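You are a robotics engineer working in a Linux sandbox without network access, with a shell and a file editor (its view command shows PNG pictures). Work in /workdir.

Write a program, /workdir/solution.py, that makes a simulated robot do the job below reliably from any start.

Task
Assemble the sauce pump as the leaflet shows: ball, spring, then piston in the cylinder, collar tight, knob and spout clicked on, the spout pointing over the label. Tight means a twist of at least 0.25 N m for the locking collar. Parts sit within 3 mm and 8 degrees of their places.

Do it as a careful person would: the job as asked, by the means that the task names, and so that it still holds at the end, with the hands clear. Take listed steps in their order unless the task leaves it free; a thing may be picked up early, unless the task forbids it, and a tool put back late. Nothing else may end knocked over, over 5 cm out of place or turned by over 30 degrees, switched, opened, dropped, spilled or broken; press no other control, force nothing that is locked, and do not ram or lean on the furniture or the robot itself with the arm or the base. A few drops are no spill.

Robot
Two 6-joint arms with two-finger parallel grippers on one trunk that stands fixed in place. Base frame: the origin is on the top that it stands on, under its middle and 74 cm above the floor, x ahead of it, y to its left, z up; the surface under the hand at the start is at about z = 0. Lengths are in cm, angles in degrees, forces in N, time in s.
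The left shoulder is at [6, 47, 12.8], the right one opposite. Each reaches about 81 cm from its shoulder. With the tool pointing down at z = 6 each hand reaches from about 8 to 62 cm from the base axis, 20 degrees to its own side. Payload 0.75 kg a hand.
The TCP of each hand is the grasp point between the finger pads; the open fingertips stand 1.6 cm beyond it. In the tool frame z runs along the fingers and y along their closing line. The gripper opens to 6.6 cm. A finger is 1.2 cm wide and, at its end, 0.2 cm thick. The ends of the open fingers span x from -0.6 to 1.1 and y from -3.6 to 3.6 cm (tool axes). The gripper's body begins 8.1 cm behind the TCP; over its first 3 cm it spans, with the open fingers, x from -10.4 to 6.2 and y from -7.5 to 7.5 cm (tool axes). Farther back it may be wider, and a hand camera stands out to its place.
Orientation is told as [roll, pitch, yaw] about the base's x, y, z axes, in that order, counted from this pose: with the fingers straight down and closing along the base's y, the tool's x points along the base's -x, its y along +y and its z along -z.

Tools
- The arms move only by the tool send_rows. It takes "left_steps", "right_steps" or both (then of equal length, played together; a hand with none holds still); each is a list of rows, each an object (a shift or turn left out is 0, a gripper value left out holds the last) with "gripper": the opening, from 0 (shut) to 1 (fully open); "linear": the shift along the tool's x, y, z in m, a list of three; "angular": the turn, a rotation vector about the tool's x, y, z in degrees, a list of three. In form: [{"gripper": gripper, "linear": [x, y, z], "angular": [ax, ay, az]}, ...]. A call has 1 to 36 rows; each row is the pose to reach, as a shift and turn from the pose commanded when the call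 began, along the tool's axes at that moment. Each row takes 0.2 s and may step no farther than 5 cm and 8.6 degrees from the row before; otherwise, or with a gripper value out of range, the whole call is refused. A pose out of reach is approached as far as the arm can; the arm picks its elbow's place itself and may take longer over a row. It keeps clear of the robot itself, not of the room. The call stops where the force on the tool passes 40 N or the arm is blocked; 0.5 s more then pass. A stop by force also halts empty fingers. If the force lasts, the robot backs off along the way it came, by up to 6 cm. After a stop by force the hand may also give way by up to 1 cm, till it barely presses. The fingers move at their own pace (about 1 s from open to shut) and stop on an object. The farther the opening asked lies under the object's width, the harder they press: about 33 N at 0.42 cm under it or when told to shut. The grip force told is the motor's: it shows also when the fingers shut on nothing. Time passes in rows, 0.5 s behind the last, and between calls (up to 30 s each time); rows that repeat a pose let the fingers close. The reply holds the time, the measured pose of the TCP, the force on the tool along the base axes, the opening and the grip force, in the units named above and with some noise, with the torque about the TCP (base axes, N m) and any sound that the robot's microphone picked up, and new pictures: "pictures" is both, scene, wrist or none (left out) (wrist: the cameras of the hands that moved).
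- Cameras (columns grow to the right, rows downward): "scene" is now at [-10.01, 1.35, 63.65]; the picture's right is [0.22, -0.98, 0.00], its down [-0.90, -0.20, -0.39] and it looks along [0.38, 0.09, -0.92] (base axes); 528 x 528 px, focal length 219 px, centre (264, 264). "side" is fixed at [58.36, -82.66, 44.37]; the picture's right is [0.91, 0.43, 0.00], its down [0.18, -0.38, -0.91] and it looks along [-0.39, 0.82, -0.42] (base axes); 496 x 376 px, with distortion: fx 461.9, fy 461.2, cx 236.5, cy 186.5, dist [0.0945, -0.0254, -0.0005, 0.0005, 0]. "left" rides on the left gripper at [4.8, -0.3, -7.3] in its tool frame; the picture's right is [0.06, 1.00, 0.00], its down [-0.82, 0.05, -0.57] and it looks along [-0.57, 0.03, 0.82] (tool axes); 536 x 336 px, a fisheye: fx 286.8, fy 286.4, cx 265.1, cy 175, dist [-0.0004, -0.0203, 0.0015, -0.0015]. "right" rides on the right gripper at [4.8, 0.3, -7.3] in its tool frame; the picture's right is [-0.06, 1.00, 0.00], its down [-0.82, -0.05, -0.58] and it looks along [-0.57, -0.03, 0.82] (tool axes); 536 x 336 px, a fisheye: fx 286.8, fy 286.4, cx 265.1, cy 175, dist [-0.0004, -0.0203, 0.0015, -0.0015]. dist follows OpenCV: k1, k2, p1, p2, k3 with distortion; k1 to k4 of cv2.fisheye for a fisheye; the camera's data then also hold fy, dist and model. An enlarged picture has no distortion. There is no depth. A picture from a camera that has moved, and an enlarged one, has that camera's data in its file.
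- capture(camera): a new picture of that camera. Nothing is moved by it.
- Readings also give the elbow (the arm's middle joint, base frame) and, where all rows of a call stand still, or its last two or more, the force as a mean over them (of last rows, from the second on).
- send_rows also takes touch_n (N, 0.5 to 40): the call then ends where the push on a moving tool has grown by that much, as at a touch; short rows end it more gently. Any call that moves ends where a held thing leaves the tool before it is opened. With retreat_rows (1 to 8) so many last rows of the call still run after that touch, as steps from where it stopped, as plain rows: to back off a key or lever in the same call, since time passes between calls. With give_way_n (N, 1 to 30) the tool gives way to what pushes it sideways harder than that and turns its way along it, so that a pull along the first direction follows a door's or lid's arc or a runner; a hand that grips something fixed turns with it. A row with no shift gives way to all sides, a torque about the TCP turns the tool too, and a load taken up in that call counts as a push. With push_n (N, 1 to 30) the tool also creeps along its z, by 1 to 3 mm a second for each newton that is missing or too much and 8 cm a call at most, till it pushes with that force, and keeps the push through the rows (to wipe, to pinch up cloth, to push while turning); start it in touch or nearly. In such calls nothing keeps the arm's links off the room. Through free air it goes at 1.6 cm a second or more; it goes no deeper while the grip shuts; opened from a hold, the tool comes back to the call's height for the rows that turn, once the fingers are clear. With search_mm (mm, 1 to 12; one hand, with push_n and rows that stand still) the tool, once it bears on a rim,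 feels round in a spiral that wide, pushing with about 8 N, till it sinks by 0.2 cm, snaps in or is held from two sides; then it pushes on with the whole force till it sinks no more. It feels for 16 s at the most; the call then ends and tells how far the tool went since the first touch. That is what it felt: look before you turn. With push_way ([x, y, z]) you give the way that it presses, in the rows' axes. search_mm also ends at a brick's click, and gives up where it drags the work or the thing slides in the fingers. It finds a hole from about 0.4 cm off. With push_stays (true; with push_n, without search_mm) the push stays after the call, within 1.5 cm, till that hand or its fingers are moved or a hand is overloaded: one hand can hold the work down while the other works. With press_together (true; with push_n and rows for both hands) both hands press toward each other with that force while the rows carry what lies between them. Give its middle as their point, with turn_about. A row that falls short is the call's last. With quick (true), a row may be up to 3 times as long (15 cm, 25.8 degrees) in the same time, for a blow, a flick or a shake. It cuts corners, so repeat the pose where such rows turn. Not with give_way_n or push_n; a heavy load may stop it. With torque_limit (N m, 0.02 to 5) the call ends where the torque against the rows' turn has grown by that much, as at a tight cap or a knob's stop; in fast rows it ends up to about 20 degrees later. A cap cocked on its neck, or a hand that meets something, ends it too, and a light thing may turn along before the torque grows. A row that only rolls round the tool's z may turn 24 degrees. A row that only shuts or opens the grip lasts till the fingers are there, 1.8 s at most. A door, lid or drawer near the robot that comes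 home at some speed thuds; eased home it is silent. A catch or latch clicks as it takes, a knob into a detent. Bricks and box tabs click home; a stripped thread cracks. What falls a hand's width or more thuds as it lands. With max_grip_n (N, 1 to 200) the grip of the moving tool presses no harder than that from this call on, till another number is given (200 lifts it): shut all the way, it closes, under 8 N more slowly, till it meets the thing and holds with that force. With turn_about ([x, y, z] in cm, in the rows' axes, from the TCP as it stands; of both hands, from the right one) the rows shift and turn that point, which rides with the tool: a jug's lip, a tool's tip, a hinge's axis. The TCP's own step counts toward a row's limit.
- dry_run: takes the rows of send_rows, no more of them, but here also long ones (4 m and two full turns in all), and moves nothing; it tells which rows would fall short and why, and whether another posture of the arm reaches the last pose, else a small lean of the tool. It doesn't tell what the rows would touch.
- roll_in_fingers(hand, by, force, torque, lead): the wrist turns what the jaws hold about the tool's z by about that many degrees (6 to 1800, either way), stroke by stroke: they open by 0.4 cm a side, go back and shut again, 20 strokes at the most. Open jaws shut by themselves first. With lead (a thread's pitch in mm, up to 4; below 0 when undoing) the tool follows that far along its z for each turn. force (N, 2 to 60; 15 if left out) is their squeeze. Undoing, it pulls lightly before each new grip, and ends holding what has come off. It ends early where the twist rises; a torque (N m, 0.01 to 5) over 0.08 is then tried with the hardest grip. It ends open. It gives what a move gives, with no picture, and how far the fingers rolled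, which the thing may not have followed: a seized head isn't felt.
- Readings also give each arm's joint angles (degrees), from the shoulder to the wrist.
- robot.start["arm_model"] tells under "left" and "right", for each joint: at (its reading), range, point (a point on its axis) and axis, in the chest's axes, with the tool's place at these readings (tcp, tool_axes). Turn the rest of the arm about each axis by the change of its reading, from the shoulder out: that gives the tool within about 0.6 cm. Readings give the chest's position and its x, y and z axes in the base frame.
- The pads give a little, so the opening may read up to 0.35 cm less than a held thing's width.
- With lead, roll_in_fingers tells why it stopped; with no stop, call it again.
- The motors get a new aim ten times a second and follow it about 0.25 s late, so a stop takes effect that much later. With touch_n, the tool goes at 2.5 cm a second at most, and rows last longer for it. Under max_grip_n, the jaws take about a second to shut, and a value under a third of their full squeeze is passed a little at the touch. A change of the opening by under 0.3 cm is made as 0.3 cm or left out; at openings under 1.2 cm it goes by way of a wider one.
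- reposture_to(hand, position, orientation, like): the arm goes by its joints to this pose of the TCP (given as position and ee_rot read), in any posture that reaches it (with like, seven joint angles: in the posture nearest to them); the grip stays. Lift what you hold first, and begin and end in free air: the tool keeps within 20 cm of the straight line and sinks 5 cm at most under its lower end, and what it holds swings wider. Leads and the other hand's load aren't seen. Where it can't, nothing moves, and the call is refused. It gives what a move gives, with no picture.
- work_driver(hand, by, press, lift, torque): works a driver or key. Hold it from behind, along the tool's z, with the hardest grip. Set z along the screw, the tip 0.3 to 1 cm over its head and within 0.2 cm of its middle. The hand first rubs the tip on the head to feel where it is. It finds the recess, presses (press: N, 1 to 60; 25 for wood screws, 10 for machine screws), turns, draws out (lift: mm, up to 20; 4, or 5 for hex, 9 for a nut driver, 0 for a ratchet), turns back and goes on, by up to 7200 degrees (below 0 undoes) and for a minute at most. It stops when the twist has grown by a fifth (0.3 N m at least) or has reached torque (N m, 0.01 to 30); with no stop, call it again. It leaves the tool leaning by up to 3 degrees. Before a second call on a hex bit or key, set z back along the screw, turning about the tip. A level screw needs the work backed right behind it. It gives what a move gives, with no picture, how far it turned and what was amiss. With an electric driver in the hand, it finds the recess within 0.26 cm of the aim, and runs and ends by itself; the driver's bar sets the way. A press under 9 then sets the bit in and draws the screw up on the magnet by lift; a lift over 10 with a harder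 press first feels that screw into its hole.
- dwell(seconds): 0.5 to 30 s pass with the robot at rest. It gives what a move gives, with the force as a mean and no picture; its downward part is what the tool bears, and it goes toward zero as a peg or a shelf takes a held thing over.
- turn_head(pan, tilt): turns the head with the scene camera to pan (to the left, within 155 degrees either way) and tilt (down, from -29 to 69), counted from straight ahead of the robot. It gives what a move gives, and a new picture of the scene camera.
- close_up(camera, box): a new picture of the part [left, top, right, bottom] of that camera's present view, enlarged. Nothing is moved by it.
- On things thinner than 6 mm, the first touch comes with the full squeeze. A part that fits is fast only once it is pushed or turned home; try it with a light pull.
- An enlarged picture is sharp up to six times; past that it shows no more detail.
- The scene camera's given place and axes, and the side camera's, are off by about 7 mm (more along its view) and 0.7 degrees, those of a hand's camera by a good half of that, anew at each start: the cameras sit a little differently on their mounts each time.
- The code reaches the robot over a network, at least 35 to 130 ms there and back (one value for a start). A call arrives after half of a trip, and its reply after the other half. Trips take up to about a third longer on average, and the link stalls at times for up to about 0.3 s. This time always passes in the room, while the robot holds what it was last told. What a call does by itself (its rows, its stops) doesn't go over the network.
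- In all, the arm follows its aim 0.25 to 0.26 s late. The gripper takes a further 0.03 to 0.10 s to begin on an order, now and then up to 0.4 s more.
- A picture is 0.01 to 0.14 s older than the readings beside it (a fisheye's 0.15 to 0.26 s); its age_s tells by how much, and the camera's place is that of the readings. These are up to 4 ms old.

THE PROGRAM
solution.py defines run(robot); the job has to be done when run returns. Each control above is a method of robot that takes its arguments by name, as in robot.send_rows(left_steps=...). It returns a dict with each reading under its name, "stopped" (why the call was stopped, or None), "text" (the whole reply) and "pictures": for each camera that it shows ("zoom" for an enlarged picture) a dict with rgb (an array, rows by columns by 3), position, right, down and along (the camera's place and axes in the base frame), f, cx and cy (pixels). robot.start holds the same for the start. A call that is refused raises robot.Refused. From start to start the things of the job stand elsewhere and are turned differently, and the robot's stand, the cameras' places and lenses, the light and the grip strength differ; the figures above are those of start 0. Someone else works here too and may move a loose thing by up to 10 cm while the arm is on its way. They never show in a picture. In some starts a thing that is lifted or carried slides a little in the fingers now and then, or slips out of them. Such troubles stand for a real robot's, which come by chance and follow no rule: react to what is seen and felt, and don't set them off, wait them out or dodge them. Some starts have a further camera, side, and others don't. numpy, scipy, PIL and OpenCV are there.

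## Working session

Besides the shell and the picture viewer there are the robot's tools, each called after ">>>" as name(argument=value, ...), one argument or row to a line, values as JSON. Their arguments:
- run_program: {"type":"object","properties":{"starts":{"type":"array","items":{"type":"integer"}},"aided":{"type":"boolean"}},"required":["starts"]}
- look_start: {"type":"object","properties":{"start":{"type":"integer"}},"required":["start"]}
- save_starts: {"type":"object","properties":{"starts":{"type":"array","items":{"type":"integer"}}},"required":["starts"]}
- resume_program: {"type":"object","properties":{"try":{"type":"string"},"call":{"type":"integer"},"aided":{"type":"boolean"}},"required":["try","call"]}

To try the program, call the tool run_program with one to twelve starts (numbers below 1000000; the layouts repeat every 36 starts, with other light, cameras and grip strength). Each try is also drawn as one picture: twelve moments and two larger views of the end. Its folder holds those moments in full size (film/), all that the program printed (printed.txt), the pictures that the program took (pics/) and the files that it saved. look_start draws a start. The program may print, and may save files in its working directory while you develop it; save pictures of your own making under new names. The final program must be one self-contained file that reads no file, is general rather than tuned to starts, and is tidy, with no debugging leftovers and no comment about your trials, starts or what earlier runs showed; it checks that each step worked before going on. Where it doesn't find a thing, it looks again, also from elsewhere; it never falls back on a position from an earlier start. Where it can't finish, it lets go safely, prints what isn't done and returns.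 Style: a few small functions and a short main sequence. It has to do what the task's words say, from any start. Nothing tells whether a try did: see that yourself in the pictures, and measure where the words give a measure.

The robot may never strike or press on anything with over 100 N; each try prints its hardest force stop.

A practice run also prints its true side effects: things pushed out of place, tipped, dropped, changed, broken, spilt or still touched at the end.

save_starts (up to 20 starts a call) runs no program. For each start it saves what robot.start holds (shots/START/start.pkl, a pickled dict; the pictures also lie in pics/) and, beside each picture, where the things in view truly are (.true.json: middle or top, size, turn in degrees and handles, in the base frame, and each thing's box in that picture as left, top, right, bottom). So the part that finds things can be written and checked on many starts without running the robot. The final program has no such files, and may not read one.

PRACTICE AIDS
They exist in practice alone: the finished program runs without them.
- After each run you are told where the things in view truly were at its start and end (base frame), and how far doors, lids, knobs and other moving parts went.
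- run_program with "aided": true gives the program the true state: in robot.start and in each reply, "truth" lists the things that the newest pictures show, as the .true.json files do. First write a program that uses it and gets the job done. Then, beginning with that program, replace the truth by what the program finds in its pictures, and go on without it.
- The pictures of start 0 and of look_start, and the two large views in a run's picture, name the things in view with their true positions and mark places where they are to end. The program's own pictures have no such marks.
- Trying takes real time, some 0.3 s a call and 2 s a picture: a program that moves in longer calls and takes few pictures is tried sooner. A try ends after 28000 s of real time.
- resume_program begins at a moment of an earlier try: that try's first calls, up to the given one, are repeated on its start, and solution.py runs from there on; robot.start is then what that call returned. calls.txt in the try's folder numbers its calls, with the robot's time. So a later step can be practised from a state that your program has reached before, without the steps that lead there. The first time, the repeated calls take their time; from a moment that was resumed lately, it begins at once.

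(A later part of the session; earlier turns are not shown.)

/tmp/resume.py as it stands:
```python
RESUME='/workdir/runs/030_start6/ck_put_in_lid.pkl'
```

```bash
cd /workdir; cat src/50_plan.py; cat exp/dbg.py; cat rs.sh mk.sh
```

```text
# ---------------------------------------------------------------- choosing grips and places

ANY_WAY = range(0, 360, 15)


def grips(name, point, width, opening, depth, tilts, azimuths=ANY_WAY, axes=None):
    """Ways to take a part: the pads meet it at `point`, `depth` behind the fingertips, and the hand meets it nowhere else."""
    G = frame(point, axes) @ postures(azimuths, tilts) @ frame((-0.2, 0, depth - 1.6))
    if name in SMALL:
        filling = np.vstack([hand_balls(width), hand_balls(opening)])
        G = G[(thing(name).gap(carried(G, filling).reshape(-1, 3)).reshape(len(G), -1) - filling[:, 3]).min(1) > -0.05]
    return G, width, opening


def wall_grips(x, y, z):
    return grips("wall", (x, y, z), 0.3, 2.6, 0.8, range(-50, 51, 10), (90, 270) if abs(y) <= CORE[1] else (0, 180))


def lean(most, least=0, step=10):
    return [tilt for tilt in range(-most, most + 1, step) if abs(tilt) >= least]


# The grips with which a part is brought to its seat, and further ones for merely picking it up.
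GRIPS = {
    "jar": [wall_grips(*point, 7.9) for point in ((4.85, 0), (-4.85, 0), (0, 6.65), (0, -6.65))],
    "lid": [grips("lid", (*NECK, 2.2), 3.74, 5.8, 0.8, lean(60))],
    "cylinder": [grips("cylinder", (0, 0, 10.25), 3.6, 5.6, 0.55, lean(90))],
    "ball": [grips("ball", (0, 0, 0.8), 1.6, 3.2, 0.35, lean(70))],
    "spring": [grips("spring", (0, 0, 4.0), 1.94, 3.8, 0.6, lean(90))],
    "piston": [grips("piston", (0, 0, 6.8), 0.98, 3.4, 0.9, lean(90))],
    "collar": [grips("collar", (0, 0, 1.6), 5.0, 6.6, 0.9, lean(70))],
    "knob": [grips("knob", (0, 0, 1.8), 4.0, 6.0, 0.8, lean(70))],
    "spout": [grips("spout", (0, 0, 5.3), 1.06, 2.8, 0.7, lean(20), (90, 270))],
}
SPARE_GRIPS = {
    "cylinder": [grips("wall", (0, 0, 4.5), 2.84, 4.6, 0.7, lean(135, 45, 15))],
    "spring": [grips("spring", (0, 0, 1.2), 1.94, 3.6, 0.5, lean(180, 60, 15))],
    "piston": [grips("piston", (0, 0, 0.9), 2.1, 3.8, 0.6, lean(180, 60, 15))],
    "collar": [grips("collar", (0, 0, 1.0), 5.0, 6.6, 0.8, lean(180, 60, 15))],
    "knob": [grips("knob", (0, 0, 1.7), 4.0, 6.0, 0.6, lean(180, 60, 15))],
    "spout": [grips("spout", (0, 0, 2.0), 1.88, 3.2, 0.5, lean(150, 30)), grips("spout", (0, 0, 3.9), 1.06, 2.2, 0.3, lean(150, 30, 15))]
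    + [grips("spout", (0, y, 5.9), 1.06, 2.4, 0.3, lean(150, 30, 15), axes=turn(x=90)) for y in (-2.4, -4)]
    + [grips("spout", (0, -2, 5.9), 1.06, 2.4, 0.12, [t for t in lean(145, 35, 5) if abs(abs(t) - 90) > 30], (0, 180), turn(x=90))],
}
FORCES = {"spring": 10, "ball": 15}

# part: its host, its place in the host's frame, how high above that it starts to enter and is let go, its possible turns
SEATS = {
    "jar": ("stand", (0, 0, 1.4), 7.1, 0.3, (0, 180)),
    "lid": ("jar", (0, 0, 7.97), 0.63, 0, (0,)),
    "cylinder": ("lid", (*NECK, -6.53), 9.6, 0.2, ANY_WAY),
    "ball": ("cylinder", (0, 0, 0.4), 10.9, 10.9, ANY_WAY),
    "spring": ("cylinder", (0, 0, 2.4), 8.4, 5.3, ANY_WAY),
    "piston": ("cylinder", (0, 0, 7.2), 3.6, 0, ANY_WAY),
    "collar": ("cylinder", (0, 0, 8.57), 6.4, 0.8, ANY_WAY),
    "knob": ("piston", (0, 0, 6.8), 1.0, 0, ANY_WAY),
    "spout": ("lid", (*PORT, 0.7), 1.2, 0.1, (0,)),
}
MEETINGS = np.vstack([frame((x, y, 28)) @ postures(range(0, 360, 30), lean(75, 0, 15), lean(60, 0, 30)) for x in (20, 30) for y in (-10, 0, 10)])


def crowding(room, least):
    return np.where(room > least, 4 * np.exp(least - np.maximum(room, least)), np.inf)


def back(distance):
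    return frame((0, 0, -distance))


def seats(bench, name):
    """The poses that the part may have in its place."""
    host, place, entry, _, turns = SEATS[name]
    poses = about(2, yaw_of(bench["stand"].T) + np.array(turns, float))
    if name == "ball":
        poses = np.array([frame(0.8 * UP) @ a @ about(1, tilt) @ b @ back(0.8) for tilt in (0, 25, 50) for a in poses[::2] for b in poses[::2]])
    return frame(apply(bench[host].T, place + entry * UP) - entry * UP) @ poses


def awkwardness(arm, T, *others):
    """The cost of working with the hand at the poses T, and of passing through the others."""
    return np.maximum.reduce([arm.strain(pose) for pose in (T, *others)]) + 4 * (1 + T[..., 2, 2]) + 40 * T[..., 2, 1] ** 2


def placings(bench, arm, part, way, goals, rise, dues=0):
    """For each grip of one kind: the least cost of bringing the part to one of the goals, and the index of that goal."""
    G, width, opening = way
    ends = goals[None] @ G[:, None]
    cost, every = awkwardness(arm, ends, raised(ends, rise + 2.5)) + dues, np.arange(len(G))
    best = np.argsort(cost, 1)[:, :5 if len(G) > 1 else None]
    ends, cost = ends[every[:, None], best], cost[every[:, None], best]
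    fine = np.isfinite(cost)
    if fine.any():
        cost[fine] += crowding(arm.room(ends[fine], bench.around(part), (width + opening) / 2), -0.25)
    return cost.min(1), best[every, cost.argmin(1)]


def best_grip(bench, part, prospects):
    """The cost, arm, grip, route and sequel for taking the part where it lies.

    A prospect is an arm, a kind of grips, what each of them costs later on, the route that follows and each grip's sequel.
    """
    best, things = (np.inf, None, None, None, None), bench.around(part)
    for arm, (G, width, opening), later, route, sequels in prospects:
        some = np.flatnonzero((later < best[0]) & ((part.T @ G)[:, 2, 2] < -0.2))
        T = part.T @ G[some]
        cost = later[some] + awkwardness(arm, T, T @ back(6), raised(T, 5)) + 2 * np.maximum(T[:, 2, 0], 0) + bench.whim(len(T))

        def crowd(few):
            room = np.minimum(*[arm.room(T[few] @ back(d), things, opening, floor=-9) for d in (0, 2.5)])
            return crowding(room, 0.1) + crowding(5 * arm.room(T[few], [], opening), -0.3)

        k, cost = cheapest(cost, crowd, best[0])
        if k is not None:
            best = (cost, arm, (G[some[k]], width, opening), route, sequels[some[k]])
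    return best


def all_grips(part):
    return GRIPS[part.name] + SPARE_GRIPS.get(part.name, [])


def to_seat(bench, part):
    """The prospects of bringing the part straight to its seat."""
    _, _, entry, low, _ = SEATS[part.name]
    goals = raised(seats(bench, part.name), low)
    return [(arm, way, placings(bench, arm, part, way, goals, entry - low)[0], "seat", way[0]) for arm in bench.arms for way in GRIPS[part.name]]


def to_other_hand(bench, part, direct):
    """The prospects of passing the part to the hand that brings it to its seat."""
    prospects = []
    for (taker, (G, _, opening), later, *_), way in itertools.product(direct, SPARE_GRIPS.get(part.name, [])):
        some, filling = np.argsort(later)[:24], hand_balls(way[2])
        P = carried(way[0], filling).reshape(-1, 3)
        room = np.array([(Body("hand", fingers(opening) + [PALM], G[k]).gap(P).reshape(len(way[0]), -1) - filling[:, 3]).min(1) for k in some])
        cost = later[some, None] + crowding(room, 0.3) + 10
        prospects.append((bench.partner(taker), way, cost.min(0), "hand", G[some[cost.argmin(0)]]))
    return prospects


def free_places(bench, part, avoid):
    """Poses in which the part could rest at free places on the table, and how unsafely it would."""
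    hull, others, sites = part.hull(), bench.around(part) + avoid, []
    grid = np.array([(x, y, 1.0) for x in range(14, 50, 3) for y in range(-39, 40, 3)])
    room = np.min([np.minimum(other.gap(grid), 20) for other in others], 0) - np.linalg.norm(np.ptp(hull[:, :2], axis=0)) / 2.4
    for k in np.argsort(np.abs(grid[:, 1]) + np.abs(grid[:, 0] - 28) - 4 * np.minimum(room, 7)):
        if room[k] > 2.5 and len(sites) < 8 and all(np.linalg.norm(grid[k] - site) > 8 for site in sites):
            sites.append(grid[k] - UP)
    tilts = list(dict.fromkeys([*LOOKS[part.name][1], 0]))
    rests = np.array([resting(hull, turn(z=yaw) @ turn(y=tilt)) for tilt in tilts for yaw in range(0, 360, 45)])
    return np.array([frame(site) @ rests for site in sites]).reshape(-1, 4, 4), np.tile(np.repeat(12.0 * np.arange(len(tilts)), 8), len(sites))


def to_table(bench, part, onward=(), avoid=()):
    """The prospects of setting the part down, where it suits the prospects `onward`."""
    (poses, dues), here = free_places(bench, part, list(avoid)), part.local
    for k in range(len(poses) if onward else 0):
        part.T = poses[k]
        dues[k] += 15 + min(best_grip(bench, part, onward)[0], 60)
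    part.local = here
    found = [(arm, way, *placings(bench, arm, part, way, poses, 2, dues)) for arm in bench.arms for way in all_grips(part) if len(poses)]
    return [(arm, way, cost, "table", poses[goal]) for arm, way, cost, goal in found]


def plan(bench, part):
    """The best way for the part toward its seat: straight, by way of the other hand, or by way of the table."""
    prospects = to_seat(bench, part)
    if best_grip(bench, part, prospects)[0] > 20:
        prospects += to_other_hand(bench, part, prospects)
    if best_grip(bench, part, prospects)[0] > 35:
        prospects += to_table(bench, part, prospects)
    return best_grip(bench, part, prospects)


def plan_meeting(bench, giver, G):
    """The pose in which a hand best offers its load to the other hand's grip G."""
    taker, ends = bench.partner(giver), MEETINGS @ giver.load.local @ G
    apart = giver.side * ((MEETINGS - ends) @ back(18))[:, 1, 3]
    cost = sum(np.maximum(arm.strain(T), arm.strain(T @ back(6))) + 4 * (1 + T[:, 2, 2]) for arm, T in ((giver, MEETINGS), (taker, ends)))
    k = cheapest(cost + crowding(apart / 3, 2), lambda few: crowding(np.minimum(
        giver.room(MEETINGS[few], bench.around(), loaded=True), taker.room(ends[few], bench.around())), 3))[0]
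    if k is None:
        raise Trouble(f"the hands find no place to pass the {giver.load.name}")
    return MEETINGS[k]


def plan_shift(bench):
    """The shift of the stand that brings it within easy reach of the arms, and the parts that lie in its way."""
    stand, others = bench["stand"], bench.around(bench["stand"])
    fetchers = [min(bench.arms, key=lambda arm: np.linalg.norm(arm.shoulder - bench["ball"].p))] if "ball" in bench.things else bench.arms
    shifts = np.array([(0.0, 0, 0)] + [d * turn(z=a)[:, 0] for d in (3, 4.5, 6, 8, 10, 13, 16, 20, 24) for a in range(0, 360, 10)])
    length, rim = np.linalg.norm(shifts, axis=1), apply(stand.T, MODELS["stand"][0].ring(2.05, 0.5, 40)[0])
    tolls = np.array([8 if other.name in SEATS and other.name != "ball" else np.inf for other in others])

    def reach(point, hands, heights, arms):
        poses = np.array([frame(shift) @ stand.T @ frame((*point, 0)) @ hands for shift in shifts])
        return np.min([awkwardness(arm, *[raised(poses, z) for z in heights]).min(1) for arm in arms], 0)

    def gaps(shift):
        return np.array([[min(other.gap(rim + share * shift).min(), 9) for other in others] for share in np.linspace(0, 1, 9)])

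    def blocked(gap):
        return np.any(gap < np.minimum(gap[0] - 0.2, 1.5), 0)

    def crowd(gap):
        return np.where(blocked(gap), tolls, np.maximum(np.minimum(gap[0], 6) - gap[-1], 0) / 2).sum()

    cost = (2 * reach(NECK, postures(range(0, 360, 90), (0,)), (13, 22), bench.arms) + reach(PORT, postures((90, 270), (0,)), (15, 21), bench.arms)
            + reach(NECK, postures(range(0, 360, 30), lean(40, 0, 20)), (14, 19), fetchers) + 0.25 * length + 3 * (length > 0))
    shift = shifts[cheapest(cost, lambda few: np.array([crowd(gaps(shift)) for shift in shifts[few]]))[0] or 0]
    return shift, list(itertools.compress(others, blocked(gaps(shift))))

import pickle, time, os, sys, traceback
np.set_printoptions(precision=2,suppress=True,linewidth=200)
TN={'sauce pump stand':'stand','sauce jar':'jar','pump lid':'lid','pump cylinder':'cylinder','valve ball':'ball','pump spring':'spring','pump piston':'piston','locking collar':'collar','plunger knob':'knob','pump spout':'spout','leaflet':'leaflet'}
LOG=open('log.txt','w'); _print=print
def log(*a): _print(*a,file=LOG,flush=True)
def print(*a): _print(*a); log(*a)
class Spy:
    def __init__(s,robot): s.r=robot; s.start=robot.start; s.Refused=robot.Refused; s.truth={}; s.n=0; s.pics=0; s.eat(robot.start); s.last=robot.start
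    def eat(s,r):
        for t in r.get('truth') or []:
            if t['name'] in TN: s.truth[TN[t['name']]]=t
    def __getattr__(s,k):
        f=getattr(s.r,k)
        def g(**kw):
            r=f(**kw); s.n+=1; s.pics+=len(r.get('pictures') or {})
            if r.get('pictures'): s.eat(r)
            if 'clock' in r: s.last=r
            odd={a:b for a,b in r.items() if not(a.startswith(('left','right','chest','head')) or a in('text','clock','truth','pictures','arm_model','taken') or 'times;' in a or a.startswith(('stops so','stopped in'))) and b is not None}
            if odd: log('   !',s.n,k,str(odd).replace('; the commanded pose is now the measured one',''))
            return r
        return g
HALF=dict(stand=4.25,jar=4.3,lid=1.55,cylinder=5.4,ball=0.8,spring=2.4,piston=3.9,collar=1.4,knob=1.35)
def centre(b): return apply(b.T,(0,-2.9,3.25) if b.name=='spout' else (0,0,HALF.get(b.name,0)))
LOOKED=[]
_look=look; _fit=fit; LAST={}
def fit(views,bodies,others=(),reach=0.6):
    r=_fit(views,bodies,others,reach)
    LAST['fit']=(views,bodies,[v.trace(b,[*bodies,*others])[1] for v in views[:1] for b in bodies] if views[0].rgb.shape[1]<1200 else []); return r
def look(bench,arm,*groups,**kw):
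    h0=arm.hand.T.copy(); t0=time.process_time(); bodies=[b for g in groups for b in g]
    pre=strip(bench,False); pre['hands']={a.name:(a.hand.T.copy(),a.width,a.hand.spread) for a in bench.arms}; LAST.clear(); hs=arm.doubt()
    r=_look(bench,arm,*groups,**kw); k=len(LOOKED); LOOKED.append(1)
    if not LAST: log(' look',k,'nothing in view'); return r
    v=LAST['fit'][0][0]; pic=dict(v.picture); pic['rgb']=cv2.imencode('.jpg',v.rgb,[1,97])[1]
    pickle.dump(dict(pre=pre,arm=arm.name,pic=pic,local=v.local,doubt=hs,groups=[[b.name for b in g] for g in groups],truth=dict(bench.robot.truth),ok=bool(r),kw=kw),open(f'look{k:03d}.pkl','wb'))
    views,bs,U=LAST['fit']; im=views[0].rgb.copy()
    for j,uv in enumerate(U):
        for u in uv: cv2.circle(im,tuple(np.rint(u*16).astype(int).tolist()),8,[(255,0,255),(255,255,0),(0,255,255),(255,128,0)][j%4],-1,cv2.LINE_AA,4)
    cv2.imwrite(f'look{k:03d}.jpg',im[...,::-1],[1,85])
    tr=bench.robot.truth
    log(f' look{k} #{bench.robot.n} {sys._getframe(1).f_code.co_name} {arm.name[0]} {"ok" if r else "FAIL"} hand{offset(h0,arm.hand.T)}',' '.join(f'{b.name}:{b.match:.2f}/{b.seen}'+(f'{centre(b)-tr[b.name]["centre"]}t{angle(b.T[:3,2],UP):.0f}/{tr[b.name]["tilt"]}' if b.name in tr else '') for b in bodies if b.seen))
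    return r
def strip(bench,full=True):
    nm=lambda b: None if b is None else next((a.name for a in bench.arms if a.hand is b),b.name)
    d=dict(things={n:(b.local,b.spread,nm(b.parent),b.step) for n,b in bench.things.items()})
    if full: d.update(arms=[{k:(nm(v) if k=='load' else v) for k,v in a.__dict__.items() if k not in('robot','hand','reply','q','read')} for a in bench.arms],start=START.get('s'),head=bench.head and bench.head.T,tile=getattr(bench,'tile',None))
    return d
START={}
def restore(robot,path):
    d=pickle.load(open(path,'rb')); now=robot.start; robot.start=d['start']; START['s']=d['start']; bench=_Bench(robot)
    for n,(T,sp,par,step) in d['things'].items(): bench.things[n]=Body(n,MODELS[n],T,sp,step=step)
    look_up={**bench.things,**{a.name:a.hand for a in bench.arms},None:None}
    for n,(T,sp,par,step) in d['things'].items(): bench[n].parent=look_up[par]
    for a,s in zip(bench.arms,d['arms']): a.__dict__.update(s); a.load=look_up[s['load']]; a.q=None; a.note(now)
    if d['head'] is not None: bench.head,bench.tile=Body('head',[],d['head']),d['tile']
    return bench
_Bench=Bench
_send=Arm.send; _rows=Arm.rows
def rows(self,rows,**o):
    p0=self.hand.T.copy(); r=_rows(self,rows,**o)
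    if 'push_n' in o or 'torque_limit' in o or sys._getframe(1).f_code.co_name in('roll','grip'):
        log(f'    #{self.robot.n} {self.name[0]} {sys._getframe(1).f_code.co_name} {dict((k,v) for k,v in o.items() if k!="push_way")} moved{offset(p0,self.hand.T)} z{self.hand.p[2]:.2f} F{r[self.name+"_ft_force"]} Mz{r[self.name+"_ft_torque"][2]} w{self.width}')
    return r
Arm.rows=rows
JOINTS=[]
def torques(arm):
    r=arm.reply; F=np.array(r[arm.name+'_ft_force']); M=np.array(r[arm.name+'_ft_torque']); e,w,t=arm.chain(arm.q); ax=e[:3,1]; w4=w@about(2,arm.q[3])
    return np.array([(np.cross((t[:3,3]-p)/100,F)+M)@a for p,a in ((arm.shoulder,UP),(arm.shoulder,ax),(e[:3,3],ax),(w[:3,3],w[:3,2]),(w[:3,3],w4[:3,1]),(t[:3,3],t[:3,2]))])
def send(self,path,**o):
    T=self.true(path[-1]); q0=self.q; w0=self.way; r=_send(self,path,**o)
    JOINTS.append(dict(n=self.robot.n,arm=self.name,q0=q0,path=np.array(path),q=self.q,w0=w0,w=self.way,tau=torques(self),clock=r['clock'],load=self.load and self.load.name,who=sys._getframe(2).f_code.co_name))
    log(f'    #{self.robot.n} {self.name[0]} {sys._getframe(3).f_code.co_name}.{sys._getframe(2).f_code.co_name} rows{len(path)} miss{offset(T,self.hand.T)} p{self.hand.p} F{r[self.name+"_ft_force"]} w{self.width}')
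    return r
Arm.send=send
_persist=persist; _plan=plan; _survey=survey; _pick=pick; _inspect=inspect; _shift=plan_shift; _run=run
def rel(bench,n):
    tr=bench.robot.truth
    return f'{n}{tr[n]["centre"]}y{tr[n]["yaw"]}t{tr[n]["tilt"]}' if n in tr else ''
DONE=[]
def persist(bench,step,*args):
    tag='_'.join([step.__name__,*args])
    if RESUME and tag in SKIP: return True
    def wrapped(b,*a):
        try: step(b,*a)
        except Trouble: log(traceback.format_exc(limit=-3)); raise
    r=_persist(bench,wrapped,*args); DONE.append(tag); d=strip(bench); d['done']=list(SKIP)+DONE
    pickle.dump(d,open(f'ck_{tag}.pkl','wb')); pickle.dump(JOINTS,open('joints.pkl','wb'))
    log('==',tag,r,'call',bench.robot.n,'pics',bench.robot.pics,'clock',bench.robot.last['clock'],'cpu',round(time.process_time()),*[rel(bench,n) for n in args])
    return r
def pick(bench,part,choice):
    c,arm,g,route,seq=choice
    if arm: log('  pick',part.name,arm.name,route,f'cost {c:.1f} w{g[1]} lean {angle((part.T@g[0])[:3,2],-UP):.0f}',arm.aim(part.T@g[0]).round())
    return _pick(bench,part,choice)
def survey(bench):
    _survey(bench); tr=bench.robot.truth
    log('  survey #',bench.robot.n,' '.join(f'{n}:{b.score:.2f}'+(f'{(centre(b)-tr[n]["centre"]).round(1)}' if n in tr and n!='leaflet' else '') for n,b in bench.things.items() if not b.parent))
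def inspect(bench,arm,part,height):
    try: r=_inspect(bench,arm,part,height)
    finally: log('  inspect',part.name,part.local[:3,3]-SEATS[part.name][1],round(yaw_of(part.local),1),rel(bench,part.name))
    return r
def plan_shift(bench):
    r=_shift(bench); log('  shift',r[0],[b.name for b in r[1]],bench['stand'].p); return r
RESUME=None; SKIP=[]
def run(robot):
    global Bench
    robot=Spy(robot); START['s']=robot.start
    if RESUME:
        SKIP.extend(pickle.load(open(RESUME,'rb'))['done']); Bench=lambda r: restore(r,RESUME)
    try: _run(robot)
    except Exception: print(traceback.format_exc(limit=-4))
#!/bin/bash
# build for a resume: rs.sh RUN TAG
cd /workdir; echo "RESUME='/workdir/runs/$1/ck_$2.pkl'" > /tmp/resume.py; shift; shift; ./mk.sh /tmp/resume.py "$@"
#!/bin/bash
cd /workdir; cat src/[0-9]*.py exp/dbg.py "$@" > solution.py; python3 -m py_compile solution.py
```

```bash
cd /workdir; cat src/20_fit.py src/35_find.py; ls runs/031_start6 | head -60
```

```text
# ---------------------------------------------------------------- fitting models to pictures


class Body:
    """Solids at a pose.  `spread` is the covariance of a nudge of it; None holds it fixed to its parent."""

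    def __init__(self, name, solids, T, spread=None, parent=None, step=0.25):
        self.name, self.solids, self.local, self.parent = name, solids, T, parent
        self.spread, self.step = spread, step
        self.match, self.seen, self.score = 0.0, 0, 0.0

    @property
    def T(self):
        return self.local if self.parent is None else self.parent.T @ self.local

    @T.setter
    def T(self, T):
        self.local = T if self.parent is None else inv(self.parent.T) @ T

    @property
    def p(self):
        return self.T[:3, 3]

    def chain(self):
        return ([] if self.spread is None else [self]) + ([] if self.parent is None else self.parent.chain())

    @property
    def middle(self):
        own = np.vstack([solid.box for solid in self.solids])
        return apply(self.T, (own.min(0) + own.max(0)) / 2)

    def corners(self):
        return apply(self.T, [c for solid in self.solids for c in itertools.product(*solid.box.T)])

    def hull(self):
        """Some points all over the body, in its own frame."""
        return np.vstack([solid.skin() for solid in self.solids])

    def gap(self, P):
        local = apply(inv(self.T), P)
        return np.min([solid.gap(local) for solid in self.solids], 0)

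    def outline(self, eye, others=(), step=None):
        """Points and directions (base frame) of the edges that can be seen from `eye`."""
        T = self.T
        found = [e for solid in self.solids for e in solid.edges(apply(inv(T), eye), step or self.step)]
        P, along = apply(T, np.vstack([e[0] for e in found])), np.vstack([e[1] for e in found]) @ T[:3, :3].T
        keep = in_sight(P, eye, dict.fromkeys([self, *others]))
        return P[keep], along[keep]


def in_sight(P, eye, bodies):
    """The indices of the points that none of the bodies hides from `eye`."""
    keep = np.arange(len(P))
    for body in bodies:
        back = inv(body.T)
        for solid in body.solids:
            keep = keep[~hides(solid, apply(back, P[keep]), apply(back, eye))]
    return keep


def spread(shift, tilt, R=None):
    """Covariance of a nudge from its standard deviations along and about the axes R."""
    axes = np.kron(np.eye(2), np.eye(3) if R is None else R)
    return axes @ np.diag(np.r_[np.broadcast_to(shift, 3), np.broadcast_to(tilt, 3)] ** 2 + 1e-8) @ axes.T


class View:
    """A picture.  Its camera rides on the body `mount`, at the pose `local`."""

    def __init__(self, picture, mount, local):
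        self.picture, self.mount, self.local = picture, mount, local
        self.rgb = picture["rgb"]
        smooth = cv2.GaussianBlur(self.rgb.astype(np.float32), (0, 0), 0.8)
        self.smooth = 2.5 * smooth - 1.5 * smooth.mean(2, keepdims=True)
        self.size = np.array(self.rgb.shape[1::-1])

    @property
    def T(self):
        return self.mount.T @ self.local

    @property
    def eye(self):
        return self.T[:3, 3]

    def project(self, P):
        pic, Q = self.picture, apply(inv(self.T), P)
        xy = Q[..., :2] / np.maximum(Q[..., 2:], 1e-3)
        if pic.get("model") == "fisheye":
            r = np.linalg.norm(xy, axis=-1, keepdims=True) + 1e-9
            t = np.arctan(r)
            xy = xy * t * (1 + sum(k * t ** (2 * i + 2) for i, k in enumerate(pic["dist"]))) / r
        return xy * [pic["f"], pic.get("fy", pic["f"])] + [pic["cx"] - 0.5, pic["cy"] - 0.5]

    def within(self, uv, margin=3):
        return np.all((uv > margin) & (uv < self.size - 1 - margin), -1)

    def colours(self, uv):
        flat = uv.reshape(len(uv), -1, 2).astype(np.float32)
        return cv2.remap(self.smooth, flat, None, cv2.INTER_LINEAR, borderMode=cv2.BORDER_REPLICATE).reshape(*uv.shape[:-1], 3)

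    def trace(self, body, others=(), step=None):
        """The body's visible edge points, their pixels and their normals in the picture."""
        P, along = body.outline(self.eye, others, step)
        uv = self.project(P)
        way = unit(self.project(P + 0.01 * along) - uv)
        keep = self.within(uv)
        return P[keep], uv[keep], (way[:, ::-1] * [1, -1])[keep]

    def edges_near(self, uv, normal, reach, count=4):
        """Offsets along the normals (pixels) and strengths (0 to 1) of the strongest edges near each point."""
        steps = np.arange(-max(reach, 12) - 2, max(reach, 12) + 3.0)
        side = normal[:, ::-1] * [1, -1]
        grid = uv[:, None, None] + steps[:, None, None] * normal[:, None, None] + np.arange(-3, 4, 1.5)[:, None] * side[:, None, None]
        colour = self.colours(grid).mean(2)
        slope = np.linalg.norm(colour[:, 2:] - colour[:, :-2], axis=2) / (colour[:, 1:-1].mean(2) + 60) * 100
        before, mid, after = slope[:, :-2], slope[:, 1:-1], slope[:, 2:]
        floor = max(4 * np.percentile(slope, 30), 3.5)
        strength = np.where((mid >= before) & (mid > after) & (np.abs(steps[2:-2]) <= reach), mid ** 2 / (mid ** 2 + floor ** 2), 0)
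        green = colour @ [-0.5, 1, -0.5]
        strength *= 0.75 + 0.25 * np.minimum(np.abs(green[:, 4:] - green[:, :-4]) / (0.4 * np.ptp(green, axis=1, keepdims=True) + 4), 1)
        place = steps[2:-2] + np.clip(0.5 * (before - after) / np.minimum(before - 2 * mid + after, -1e-6), -1, 1)
        best = np.argsort(-strength, 1)[:, :count]
        return np.take_along_axis(place, best, 1), np.take_along_axis(strength, best, 1)


def free_nodes(views, bodies):
    return list(dict.fromkeys(node for b in [v.mount for v in views] + list(bodies) for node in b.chain()[::-1]))


def nudge_all(free, d):
    for k, node in reversed(list(enumerate(free))):
        node.T = nudged(node.T, d[6 * k:6 * k + 6])


def motion(view, body, others, free, step=None):
    """The body's edge pixels and normals, the pixels per cm, and how these pixels move with a nudge of the
    free bodies and with a slight distortion of the model."""
    P, uv, normal = view.trace(body, others, step)
    slope = np.column_stack([np.sum((view.project(P + 0.01 * e) - uv) * normal, 1) for e in np.eye(3)]) / 0.01
    J = np.zeros((len(P), 6 * len(free)))
    for sign, chain in ((1, body.chain()), (-1, view.mount.chain())):
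        for node in chain:
            k = 6 * free.index(node)
            J[:, k:k + 6] += sign * np.c_[slope, np.radians(np.cross(P - node.p, slope))]
    corners = body.corners()
    out = 2 * (P - corners.mean(0)) / np.ptp(corners, axis=0)
    return uv, normal, np.linalg.norm(slope, axis=1, keepdims=True), J, (slope[:, :, None] * out[:, None]).reshape(-1, 9)


def linearise(views, bodies, others, free, reach):
    """For all edge points: how they move with the free bodies and with distortions, and where edges lie near them (cm)."""
    found = []
    for view, (owner, body) in itertools.product(views, enumerate(bodies)):
        uv, normal, scale, J, warp = motion(view, body, [*bodies, *others], free)
        if len(uv) > 3:
            place, strength = view.edges_near(uv, normal, int(np.clip(reach * np.median(scale), 3, 40)), 5)
            warp = np.kron(np.eye(len(bodies))[owner], warp)
            found.append((J / scale, warp / scale, place / scale, strength, np.hypot(0.45 / scale[:, 0], 0.015), np.full(len(uv), owner)))
    return [np.concatenate(column) for column in zip(*found)]


def fit(views, bodies, others=(), reach=0.6):
    """Moves the bodies, and the mounts of the cameras, till the models' edges lie on those in the pictures.

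    Sets each body's `match` (the share of its visible edges that was found) and `seen` (their number), and
    returns the covariance of the free bodies' nudges.
    """
    free = free_nodes(views, bodies)
    prior = block_diag(*[np.linalg.inv(node.spread) for node in free])
    moved, rng = np.zeros(len(prior)), np.random.default_rng(0)
    cover = np.linalg.inv(prior)
    for body in bodies:
        body.match, body.seen = 0.0, 0
    for width, starts, haze in ((reach, 48, 0.3), (0.3, 96, 0.13), (0.25, 96, 0.13), (0.12, 1, 0.15)):
        terms = linearise(views, bodies, others, free, width)
        if not terms:
            break
        J, warp, place, strength, noise, owner = terms
        if starts == 1:
            J, moved = np.hstack([J, warp]), np.r_[moved, np.zeros(warp.shape[1])]
            prior = block_diag(prior, np.eye(warp.shape[1]) / 0.025 ** 2)
        wide = np.linalg.inv(prior + J.T @ J / len(J) * len(prior) / (0.5 * width) ** 2)
        d = rng.standard_normal((starts, len(prior))) @ np.linalg.cholesky(wide).T
        d[0] = 0
        for blur in width * haze * np.array([1, 0.7, 0.45, 0.25, 0.1, 0, 0]):
            sigma = np.hypot(noise, blur)
            miss = place - (d @ J.T)[:, :, None]
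            like = strength * np.exp(-0.5 * (miss / (1.5 * sigma[:, None])) ** 2)
            weight = like / (like.sum(2, keepdims=True) + 0.15) / (8 * sigma[:, None] ** 2)
            H = (J.T * weight.sum(2)[:, None]) @ J + prior
            d += np.linalg.solve(H, ((weight * miss).sum(2) @ J - (d + moved) @ prior)[..., None])[..., 0]
        best = np.argmax(like.max(2).sum(1) / 4 - 0.5 * np.sum((d + moved) @ prior * (d + moved), 1))
        nudge_all(free, d[best])
        moved, cover = moved + d[best], np.linalg.inv(H[best])
        for k, body in enumerate(bodies):
            body.seen = int(np.sum(owner == k))
            body.match = float(like[best].max(1)[owner == k].sum() / max(body.seen, 1))
    return cover


def edge_maps(view, shrink):
    """How strong an edge lies at each pixel of the shrunk picture, for eight directions of its normal."""
    small = cv2.resize(view.smooth, None, fx=1 / shrink, fy=1 / shrink, interpolation=cv2.INTER_AREA)
    level = (small.mean(2, keepdims=True) + 60) / 25
    gx, gy = cv2.Sobel(small, -1, 1, 0) / level, cv2.Sobel(small, -1, 0, 1) / level
    xx, xy, yy = (cv2.GaussianBlur(np.sum(a * b, 2), (0, 0), 0.7) for a, b in ((gx, gx), (gx, gy), (gy, gy)))
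    floor = max(16 * np.percentile(xx + yy, 30), 25)
    maps = []
    for a in np.arange(8) * np.pi / 4:
        across = np.maximum((xx - yy) * np.cos(a) + 2 * xy * np.sin(a) - 0.4 * (xx + yy), 0)
        maps.append((across / (across + floor)).astype(np.float32))
    return maps


def shift_scores(maps, shrink, uv, normal, radius):
    """Mean edge strength under the points, for every shift of them by up to `radius` shrunk pixels."""
    bins = np.rint(np.arctan2(normal[:, 1], normal[:, 0]) * 8 / np.pi).astype(int) % 8
    cells = np.rint((uv + 0.5) / shrink - 0.5).astype(int)
    total, (rows, columns) = np.zeros((2 * radius + 1,) * 2, np.float32), maps[0].shape
    for b, (u, v) in zip(bins.tolist(), cells.tolist()):
        left, top, right, bottom = max(u - radius, 0), max(v - radius, 0), min(u + radius + 1, columns), min(v + radius + 1, rows)
        if left < right and top < bottom:
            total[top - v + radius:bottom - v + radius, left - u + radius:right - u + radius] += maps[b][top:bottom, left:right]
    return total / max(len(uv), 1)


def slide(view, bodies, others=()):
    """Brings the bodies roughly onto their edges, by the likeliest nudge that shifts and rolls them in the picture."""
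    free = free_nodes([view], bodies)
    uv, normal, scale, J, _ = (np.vstack(c) for c in zip(*[motion(view, b, [*bodies, *others], free) for b in bodies]))
    if len(uv) < 12:
        return
    arms, cover = uv - uv.mean(0), block_diag(*[node.spread for node in free])
    plain = np.c_[normal, np.radians(arms[:, 0] * normal[:, 1] - arms[:, 1] * normal[:, 0])]
    A = np.linalg.solve(plain.T @ plain + 0.1 * np.eye(3), plain.T @ J)
    doubt = A @ cover @ A.T + 0.01 * np.eye(3)
    shrink = max(1, int(round(0.1 * np.median(scale) + 0.02 * arms.std(0).max())))
    maps, cells = edge_maps(view, shrink), int(3 * np.sqrt(doubt.diagonal()[:2].max()) / shrink) + 1
    v, u = (np.indices((2 * cells + 1,) * 2) - cells) * shrink
    count, best = int(min(np.sqrt(doubt[2, 2]), 8)), (-1, None)
    for roll in 2.5 * np.arange(-count, count + 1):
        R, moves = turn(z=roll)[:2, :2], np.stack([u, v, roll + 0 * u], -1).reshape(-1, 3)
        scores = shift_scores(maps, shrink, arms @ R.T + uv.mean(0), normal @ R.T, cells).ravel()
        scores -= 0.006 * np.sum(moves @ np.linalg.inv(doubt) * moves, 1)
        best = max(best, (scores.max(), moves[scores.argmax()]), key=lambda pair: pair[0])
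    nudge_all(free, cover @ A.T @ np.linalg.solve(doubt, best[1]))

# ---------------------------------------------------------------- finding things anywhere on the table

TABLE = np.array([[-5.0, -62.0], [68.0, 62.0]])
ON_TABLE = spread([0.25, 0.25, 0.04], [0.2, 0.2, 1.5])
LARGE = ("leaflet", "rack", "jar", "lid", "stand")
ROUND = ("knob", "collar", "cylinder", "spring", "piston", "ball")
SMALL = (*ROUND, "spout")
SURE, LIKELY = 0.33, 0.15

# thing: its colour, and the tilts at which it may rest
LOOKS = {
    "leaflet": ("white", (0,)), "rack": ("blue", (0,)), "jar": ("dark", (0,)), "lid": ("pale", (0,)), "stand": ("pale", (0,)),
    "knob": ("red", (0, 180, 53)), "collar": ("dark", (0, 180, 90)), "cylinder": ("pale", (0, 88)), "piston": ("pale", (0, 95)),
    "spring": ("pale", (0, 90)), "ball": ("pale", (0,)), "spout": ("pale", (-97, 97)),
}


def thing(name, T=np.eye(4), doubt=ON_TABLE):
    return Body(name, MODELS[name], T, doubt, step=0.25 if name in LARGE else 0.15)


def resting(hull, R):
    """The pose in which a thing, turned by R, rests on the table with its middle over the origin."""
    P = hull @ R.T
    return frame(-(P.min(0) + P.max(0) * [1, 1, 0]) / [2, 2, 1], R)


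def table_grid(step):
    return np.array([(x, y, 0) for x in np.arange(*TABLE[:, 0], step) for y in np.arange(*TABLE[:, 1], step)])


def sample(image, uv):
    cells = np.rint(uv).astype(int)
    return image[np.clip(cells[..., 1], 0, image.shape[0] - 1), np.clip(cells[..., 0], 0, image.shape[1] - 1)]


class Finder:
    """Seeks things in one view, by their colour against the green mat and by their edges."""

    def __init__(self, view, known):
        self.view, self.known, self.maps = view, [], {}
        log = np.log(cv2.GaussianBlur(view.rgb.astype(np.float32), (0, 0), 1.2) + 8)
        uv = view.project(table_grid(2))
        mat = sample(log, uv[view.within(uv)])
        log -= np.median(mat[np.argsort(mat @ [0.5, -1, 0.5])[:len(mat) // 2 + 1]], 0)
        light, warm = log.mean(2), log[..., 0] - log[..., 2]
        red, blue = np.clip((warm - 0.45) / 0.2, 0, 1), np.clip((-warm - 0.3) / 0.2, 0, 1)
        grey = np.clip((log @ np.float32([0.5, -1, 0.5]) - 0.04) / 0.05, 0, 1) * (1 - red) * (1 - blue)
        pale, dark = grey * np.clip(light / 0.2 + 2, 0, 1), grey * np.clip(-light / 0.15, 0, 1)
        green = cv2.erode((grey + red + blue < 0.1).astype(np.uint8), np.ones((11, 11), np.uint8))
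        outlines = [c for c in cv2.findContours(green, cv2.RETR_EXTERNAL, cv2.CHAIN_APPROX_SIMPLE)[0] if cv2.contourArea(c) > 0.01 * green.size]
        on_mat = cv2.fillConvexPoly(0 * green, cv2.convexHull(np.vstack(outlines)), 1) if outlines else green
        self.paints = {"white": pale, "red": red * on_mat, "blue": blue * on_mat, "dark": dark * on_mat, "pale": pale * on_mat}
        for body in known:
            self.explain(body)

    def explain(self, body):
        """Takes a known body's colour out of the search."""
        self.known.append(body)
        mask = np.zeros(self.view.size[::-1], np.uint8)
        for solid in body.solids:
            for P in np.array_split(solid.skin(), 12 if isinstance(solid, Tube) else 1):
                uv = self.view.project(apply(body.T, P))
                cv2.fillConvexPoly(mask, cv2.convexHull(np.clip(uv, -5000, 5000).astype(np.int32)), 1)
        mask = cv2.dilate(mask, np.ones(2 * [21 if body.name == "leaflet" else 7], np.uint8)) > 0
        for paint in ("dark",) if body.name in ("jar", "foot", "arm", "hand") else ("blue",) if body.name == "rack" else ("pale", "dark", "red"):
            self.paints[paint][mask] *= 0.3

    def pixels(self, p):
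        """Pixels per cm of a shift along x and y at the point p."""
        return (self.view.project(p + np.eye(3)[:2]) - self.view.project(p)).T

    def guesses(self, body, turns, cell, height):
        """The body's likeliest poses with one of the turns, best first."""
        view, paint = self.view, self.paints[LOOKS[body.name][0]]
        hull, inner = body.hull(), np.vstack([solid.inside() for solid in body.solids])
        sites = table_grid(14 * cell)
        sites = sites[view.within(view.project(sites), -20)]
        if not len(sites):
            return []
        shrink = max(1, round(cell * np.linalg.norm(self.pixels(sites.mean(0)), axis=0).max()))
        if shrink not in self.maps:
            self.maps[shrink] = edge_maps(view, shrink)
        paint = cv2.resize(paint, self.maps[shrink][0].shape[::-1], interpolation=cv2.INTER_AREA)
        near = cv2.dilate(paint, np.ones((17, 17), np.uint8))
        poses = np.array([raised(resting(hull, R), height) for R in turns])
        colour = np.array([sample(near, view.project(sites[:, None] + apply(T, inner)) / shrink).mean(1) for T in poses])
        found = []
        for k in np.argsort(-colour.ravel())[:min(np.sum(colour > 0.6 * colour.max()), 400 + 2 * len(turns))]:
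            body.T = frame(sites[k % len(sites)]) @ poses[k // len(sites)]
            _, uv, normal = view.trace(body, step=max(2 * cell, 0.3))
            if len(uv) > 6:
                scores = shift_scores(self.maps[shrink], shrink, uv, normal, 10)
                scores *= shift_scores([paint] * 8, shrink, view.project(apply(body.T, inner)), inner[:, :2], 10)
                shift = np.linalg.solve(self.pixels(body.middle), shrink * (np.array(np.unravel_index(scores.argmax(), scores.shape))[::-1] - 10))
                found.append((scores.max(), frame([*shift, 0]) @ body.T))
        best = []
        for _, T in sorted(found, key=lambda pair: -pair[0]):
            if len(best) < 8 + len(turns) // 100 and all(np.abs(apply(T, hull) - apply(other, hull)).max() > 3 * cell for other in best):
                best.append(T)
        return best

    def rate(self, name, T, doubt, reach=0.6):
        """The thing, fitted from the pose T on, with a `score` for how well it then suits the picture."""
        body = thing(name, T, doubt)
        others = [other for other in self.known if other.gap(body.middle[None])[0] < 25]
        if min([other.gap(apply(T, body.hull())).min() for other in others], default=0) > -1.5:
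            fit([self.view], [body], others, reach)
            inner = apply(body.T, np.vstack([solid.inside() for solid in body.solids]))
            uv = self.view.project(inner[in_sight(inner, self.view.eye, others)])
            colour = sample(self.paints[LOOKS[name][0]], uv[self.view.within(uv)])
            body.score = body.match * colour.sum() / max(len(colour), 0.7 * len(inner))
        return body

    def find(self, name, tilt, height=0):
        """The thing, as it best suits the picture when it rests at that tilt; a tilt of None stands for any pose."""
        body = thing(name)
        cell = max(np.linalg.norm(np.ptp(body.corners(), axis=0)) / 40, 0.17)
        yaws = range(-150, -29, 6) if name == "leaflet" else (0,) if name in ROUND and tilt in (0, 180) else range(0, 360, 6)
        if tilt is None:
            turns, cell, doubt = Rotation.random(600 if name in ROUND else 3000, random_state=0).as_matrix(), 1.5 * cell, spread(0.5, 10)
        else:
            turns, doubt = [turn(z=yaw) @ turn(y=tilt) for yaw in yaws], spread([3 * cell, 3 * cell, 0.04], [0.3, 0.3, 3])
        rated = [self.rate(name, T, doubt, max(2 * cell, 0.6)) for T in self.guesses(body, turns, cell, height)]
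        return max([body, *rated], key=lambda candidate: candidate.score)
calls.txt
ck_put_in_ball.pkl
ck_put_in_cylinder.pkl
ck_recover.pkl
film
film.png
joints.pkl
log.txt
look000.jpg
look000.pkl
look001.jpg
look001.pkl
look002.jpg
look002.pkl
look003.jpg
look003.pkl
look004.jpg
look004.pkl
look005.jpg
look005.pkl
look006.jpg
look006.pkl
look007.jpg
look007.pkl
look008.jpg
look008.pkl
look009.jpg
look009.pkl
look011.jpg
look011.pkl
look013.jpg
look013.pkl
look014.jpg
look014.pkl
look015.jpg
look015.pkl
look016.jpg
look016.pkl
look017.jpg
look017.pkl
look018.jpg
look018.pkl
look019.jpg
look019.pkl
look020.jpg
look020.pkl
look021.jpg
look021.pkl
look022.jpg
look022.pkl
pics
printed.txt
solution.py
```

```bash
cd /workdir; cat mont.py; python3 mont.py 3 0.7 runs/031_start6/look00[5789].jpg runs/031_start6/look011.jpg runs/031_start6/look013.jpg; grep -n "look\|survey" runs/031_start6/log.txt | tail -22 | cut -c1-300
```

```text
import sys,glob
from PIL import Image, ImageDraw
def mont(files,cols=3,scale=1.0,out='v.png'):
    ims=[Image.open(f).convert('RGB') for f in files]
    w=max(i.width for i in ims); h=max(i.height for i in ims)
    rows=(len(ims)+cols-1)//cols
    M=Image.new('RGB',(w*cols,h*rows))
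    for k,(i,f) in enumerate(zip(ims,files)):
        ImageDraw.Draw(i).text((3,3),f.split('/')[-1],fill=(255,255,0))
        M.paste(i,((k%cols)*w,(k//cols)*h))
    if scale!=1: M=M.resize((int(M.width*scale),int(M.height*scale)),Image.LANCZOS)
    M.save(out)
if __name__=='__main__':
    mont(sys.argv[3:],int(sys.argv[1]),float(sys.argv[2]))
108: look9 #104 look_into r ok hand[ 0.16  0.16 -0.11  0.06 -0.17 -0.24] cylinder:0.72/173[0.12 0.04 0.03]t0/0 lid:0.99/7[-0.05  0.09  0.02]t0/0
109: look 10 nothing in view
111: look11 #106 look_into r ok hand[-0.04  0.04 -0.02  0.08  0.07  0.05] cylinder:0.73/173[0.08 0.03 0.02]t1/0 lid:0.38/7[-0.11  0.09  0.01]t0/0
112:    #107 r look_into.move rows1 miss[-0.01 -0.08 -0.03  0.09  0.03  0.  ] p[23.86 11.12 18.71] F[-1.9, -6.8, -1.2] w3.15
113: look 12 nothing in view
119:  survey # 120 leaflet:0.91 rack:0.79 stand:0.00[-0.2  0.2 -0.1] knob:0.73[ 0.  0. -0.] collar:0.65[0.1 0.  0. ] spring:0.61[-0.   0.4 -0.1] piston:0.61[-0.2  0.2  0. ] spout:0.59[-0.1  0.3 -0.1] ball:0.53[  4.8 -48.5  -3.2]
137:  survey # 136 leaflet:0.91 rack:0.80 stand:0.00[-0.2  0.2 -0.1] knob:0.73[ 0.  0. -0.] collar:0.66[0.1 0.  0. ] spring:0.63[-0.   0.4 -0.1] piston:0.63[-0.2  0.2  0. ] spout:0.60[-0.1  0.3 -0.1] ball:0.58[  4.8 -48.5  -3.2]
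144: look13 #142 close_on r ok hand[ 0.11 -0.03  0.06 -0.17 -0.07 -0.14] ball:0.36/56[  5.21 -48.49  -3.2 ]t0/22 rack:0.76/38
147: look14 #145 close_on r ok hand[-0.01  0.09 -0.02 -0.04 -0.04  0.1 ] ball:0.40/52[  5.19 -48.53  -3.2 ]t0/22 rack:0.68/24
174:  survey # 167 leaflet:0.91 rack:0.80 stand:0.00[-0.2  0.2 -0.1] knob:0.74[ 0.  0. -0.] collar:0.66[ 0.1  0.  -0. ] spring:0.62[-0.   0.4 -0.1] piston:0.63[-0.2  0.2  0. ] spout:0.60[-0.1  0.3 -0.1] ball:0.55[  4.8 -48.5  -3.2]
179: look15 #171 close_on r ok hand[ 0.03  0.04 -0.01 -0.05  0.03 -0.08] ball:0.37/50[  5.16 -48.72  -3.2 ]t0/22 rack:0.80/44
181: look16 #173 close_on r ok hand[ 0.04  0.1  -0.01 -0.01 -0.02  0.04] ball:0.44/48[  5.18 -48.86  -3.21]t0/22 rack:0.68/25
208:  survey # 195 leaflet:0.91 rack:0.80 stand:0.00[-0.2  0.2 -0.1] knob:0.74[ 0.  0. -0.] collar:0.67[ 0.1  0.  -0. ] spring:0.62[-0.   0.4 -0.1] piston:0.61[-0.2  0.2  0. ] spout:0.60[-0.1  0.3 -0.1] ball:0.53[  4.8 -48.5  -3.2]
213: look17 #199 close_on r ok hand[ 0.06  0.04 -0.02 -0.09 -0.08 -0.03] ball:0.38/55[  5.14 -48.51  -3.21]t0/22 rack:0.77/38
215: look18 #201 close_on r ok hand[ 0.01  0.09 -0.02 -0.03  0.01  0.07] ball:0.40/52[  5.18 -48.66  -3.21]t0/22 rack:0.65/24
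242:  survey # 223 leaflet:0.91 rack:0.79 stand:0.00[-0.2  0.2 -0.1] knob:0.74[ 0.  0. -0.] collar:0.65[ 0.1  0.  -0. ] spring:0.61[-0.   0.4 -0.1] piston:0.62[-0.2  0.2  0. ] spout:0.59[-0.1  0.3 -0.1] ball:0.54[  4.8 -48.5  -3.2]
247: look19 #227 close_on r ok hand[ 0.08  0.07 -0.02 -0.08 -0.09 -0.02] ball:0.36/56[  5.12 -48.53  -3.21]t0/22 rack:0.77/38
249: look20 #229 close_on r ok hand[ 0.04  0.09 -0.02  0.    0.04  0.05] ball:0.41/52[  5.16 -48.67  -3.21]t0/22 rack:0.66/24
276:  survey # 251 leaflet:0.92 rack:0.79 stand:0.00[-0.2  0.2 -0.1] knob:0.73[ 0.  0. -0.] collar:0.66[ 0.1  0.  -0. ] spring:0.61[-0.   0.4 -0.1] piston:0.62[-0.2  0.2  0. ] spout:0.60[-0.   0.3 -0.1] ball:0.54[  4.8 -48.5  -3.2]
281: look21 #255 close_on r ok hand[ 0.04  0.05 -0.01 -0.1  -0.04  0.01] ball:0.39/54[  5.13 -48.51  -3.22]t0/22 rack:0.78/39
283: look22 #257 close_on r ok hand[ 0.06  0.1  -0.04  0.03 -0.08  0.06] ball:0.39/52[  5.16 -48.69  -3.22]t0/22 rack:0.64/24
311:  survey # 279 leaflet:0.91 rack:0.79 stand:0.00[-0.2  0.2 -0.1] knob:0.73[ 0.  0. -0.] collar:0.67[ 0.1  0.  -0. ] spring:0.61[-0.   0.4 -0.1] piston:0.62[-0.2  0.2  0. ] spout:0.60[-0.   0.3 -0.1] ball:0.50[  4.9 -48.5  -3.2]
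```

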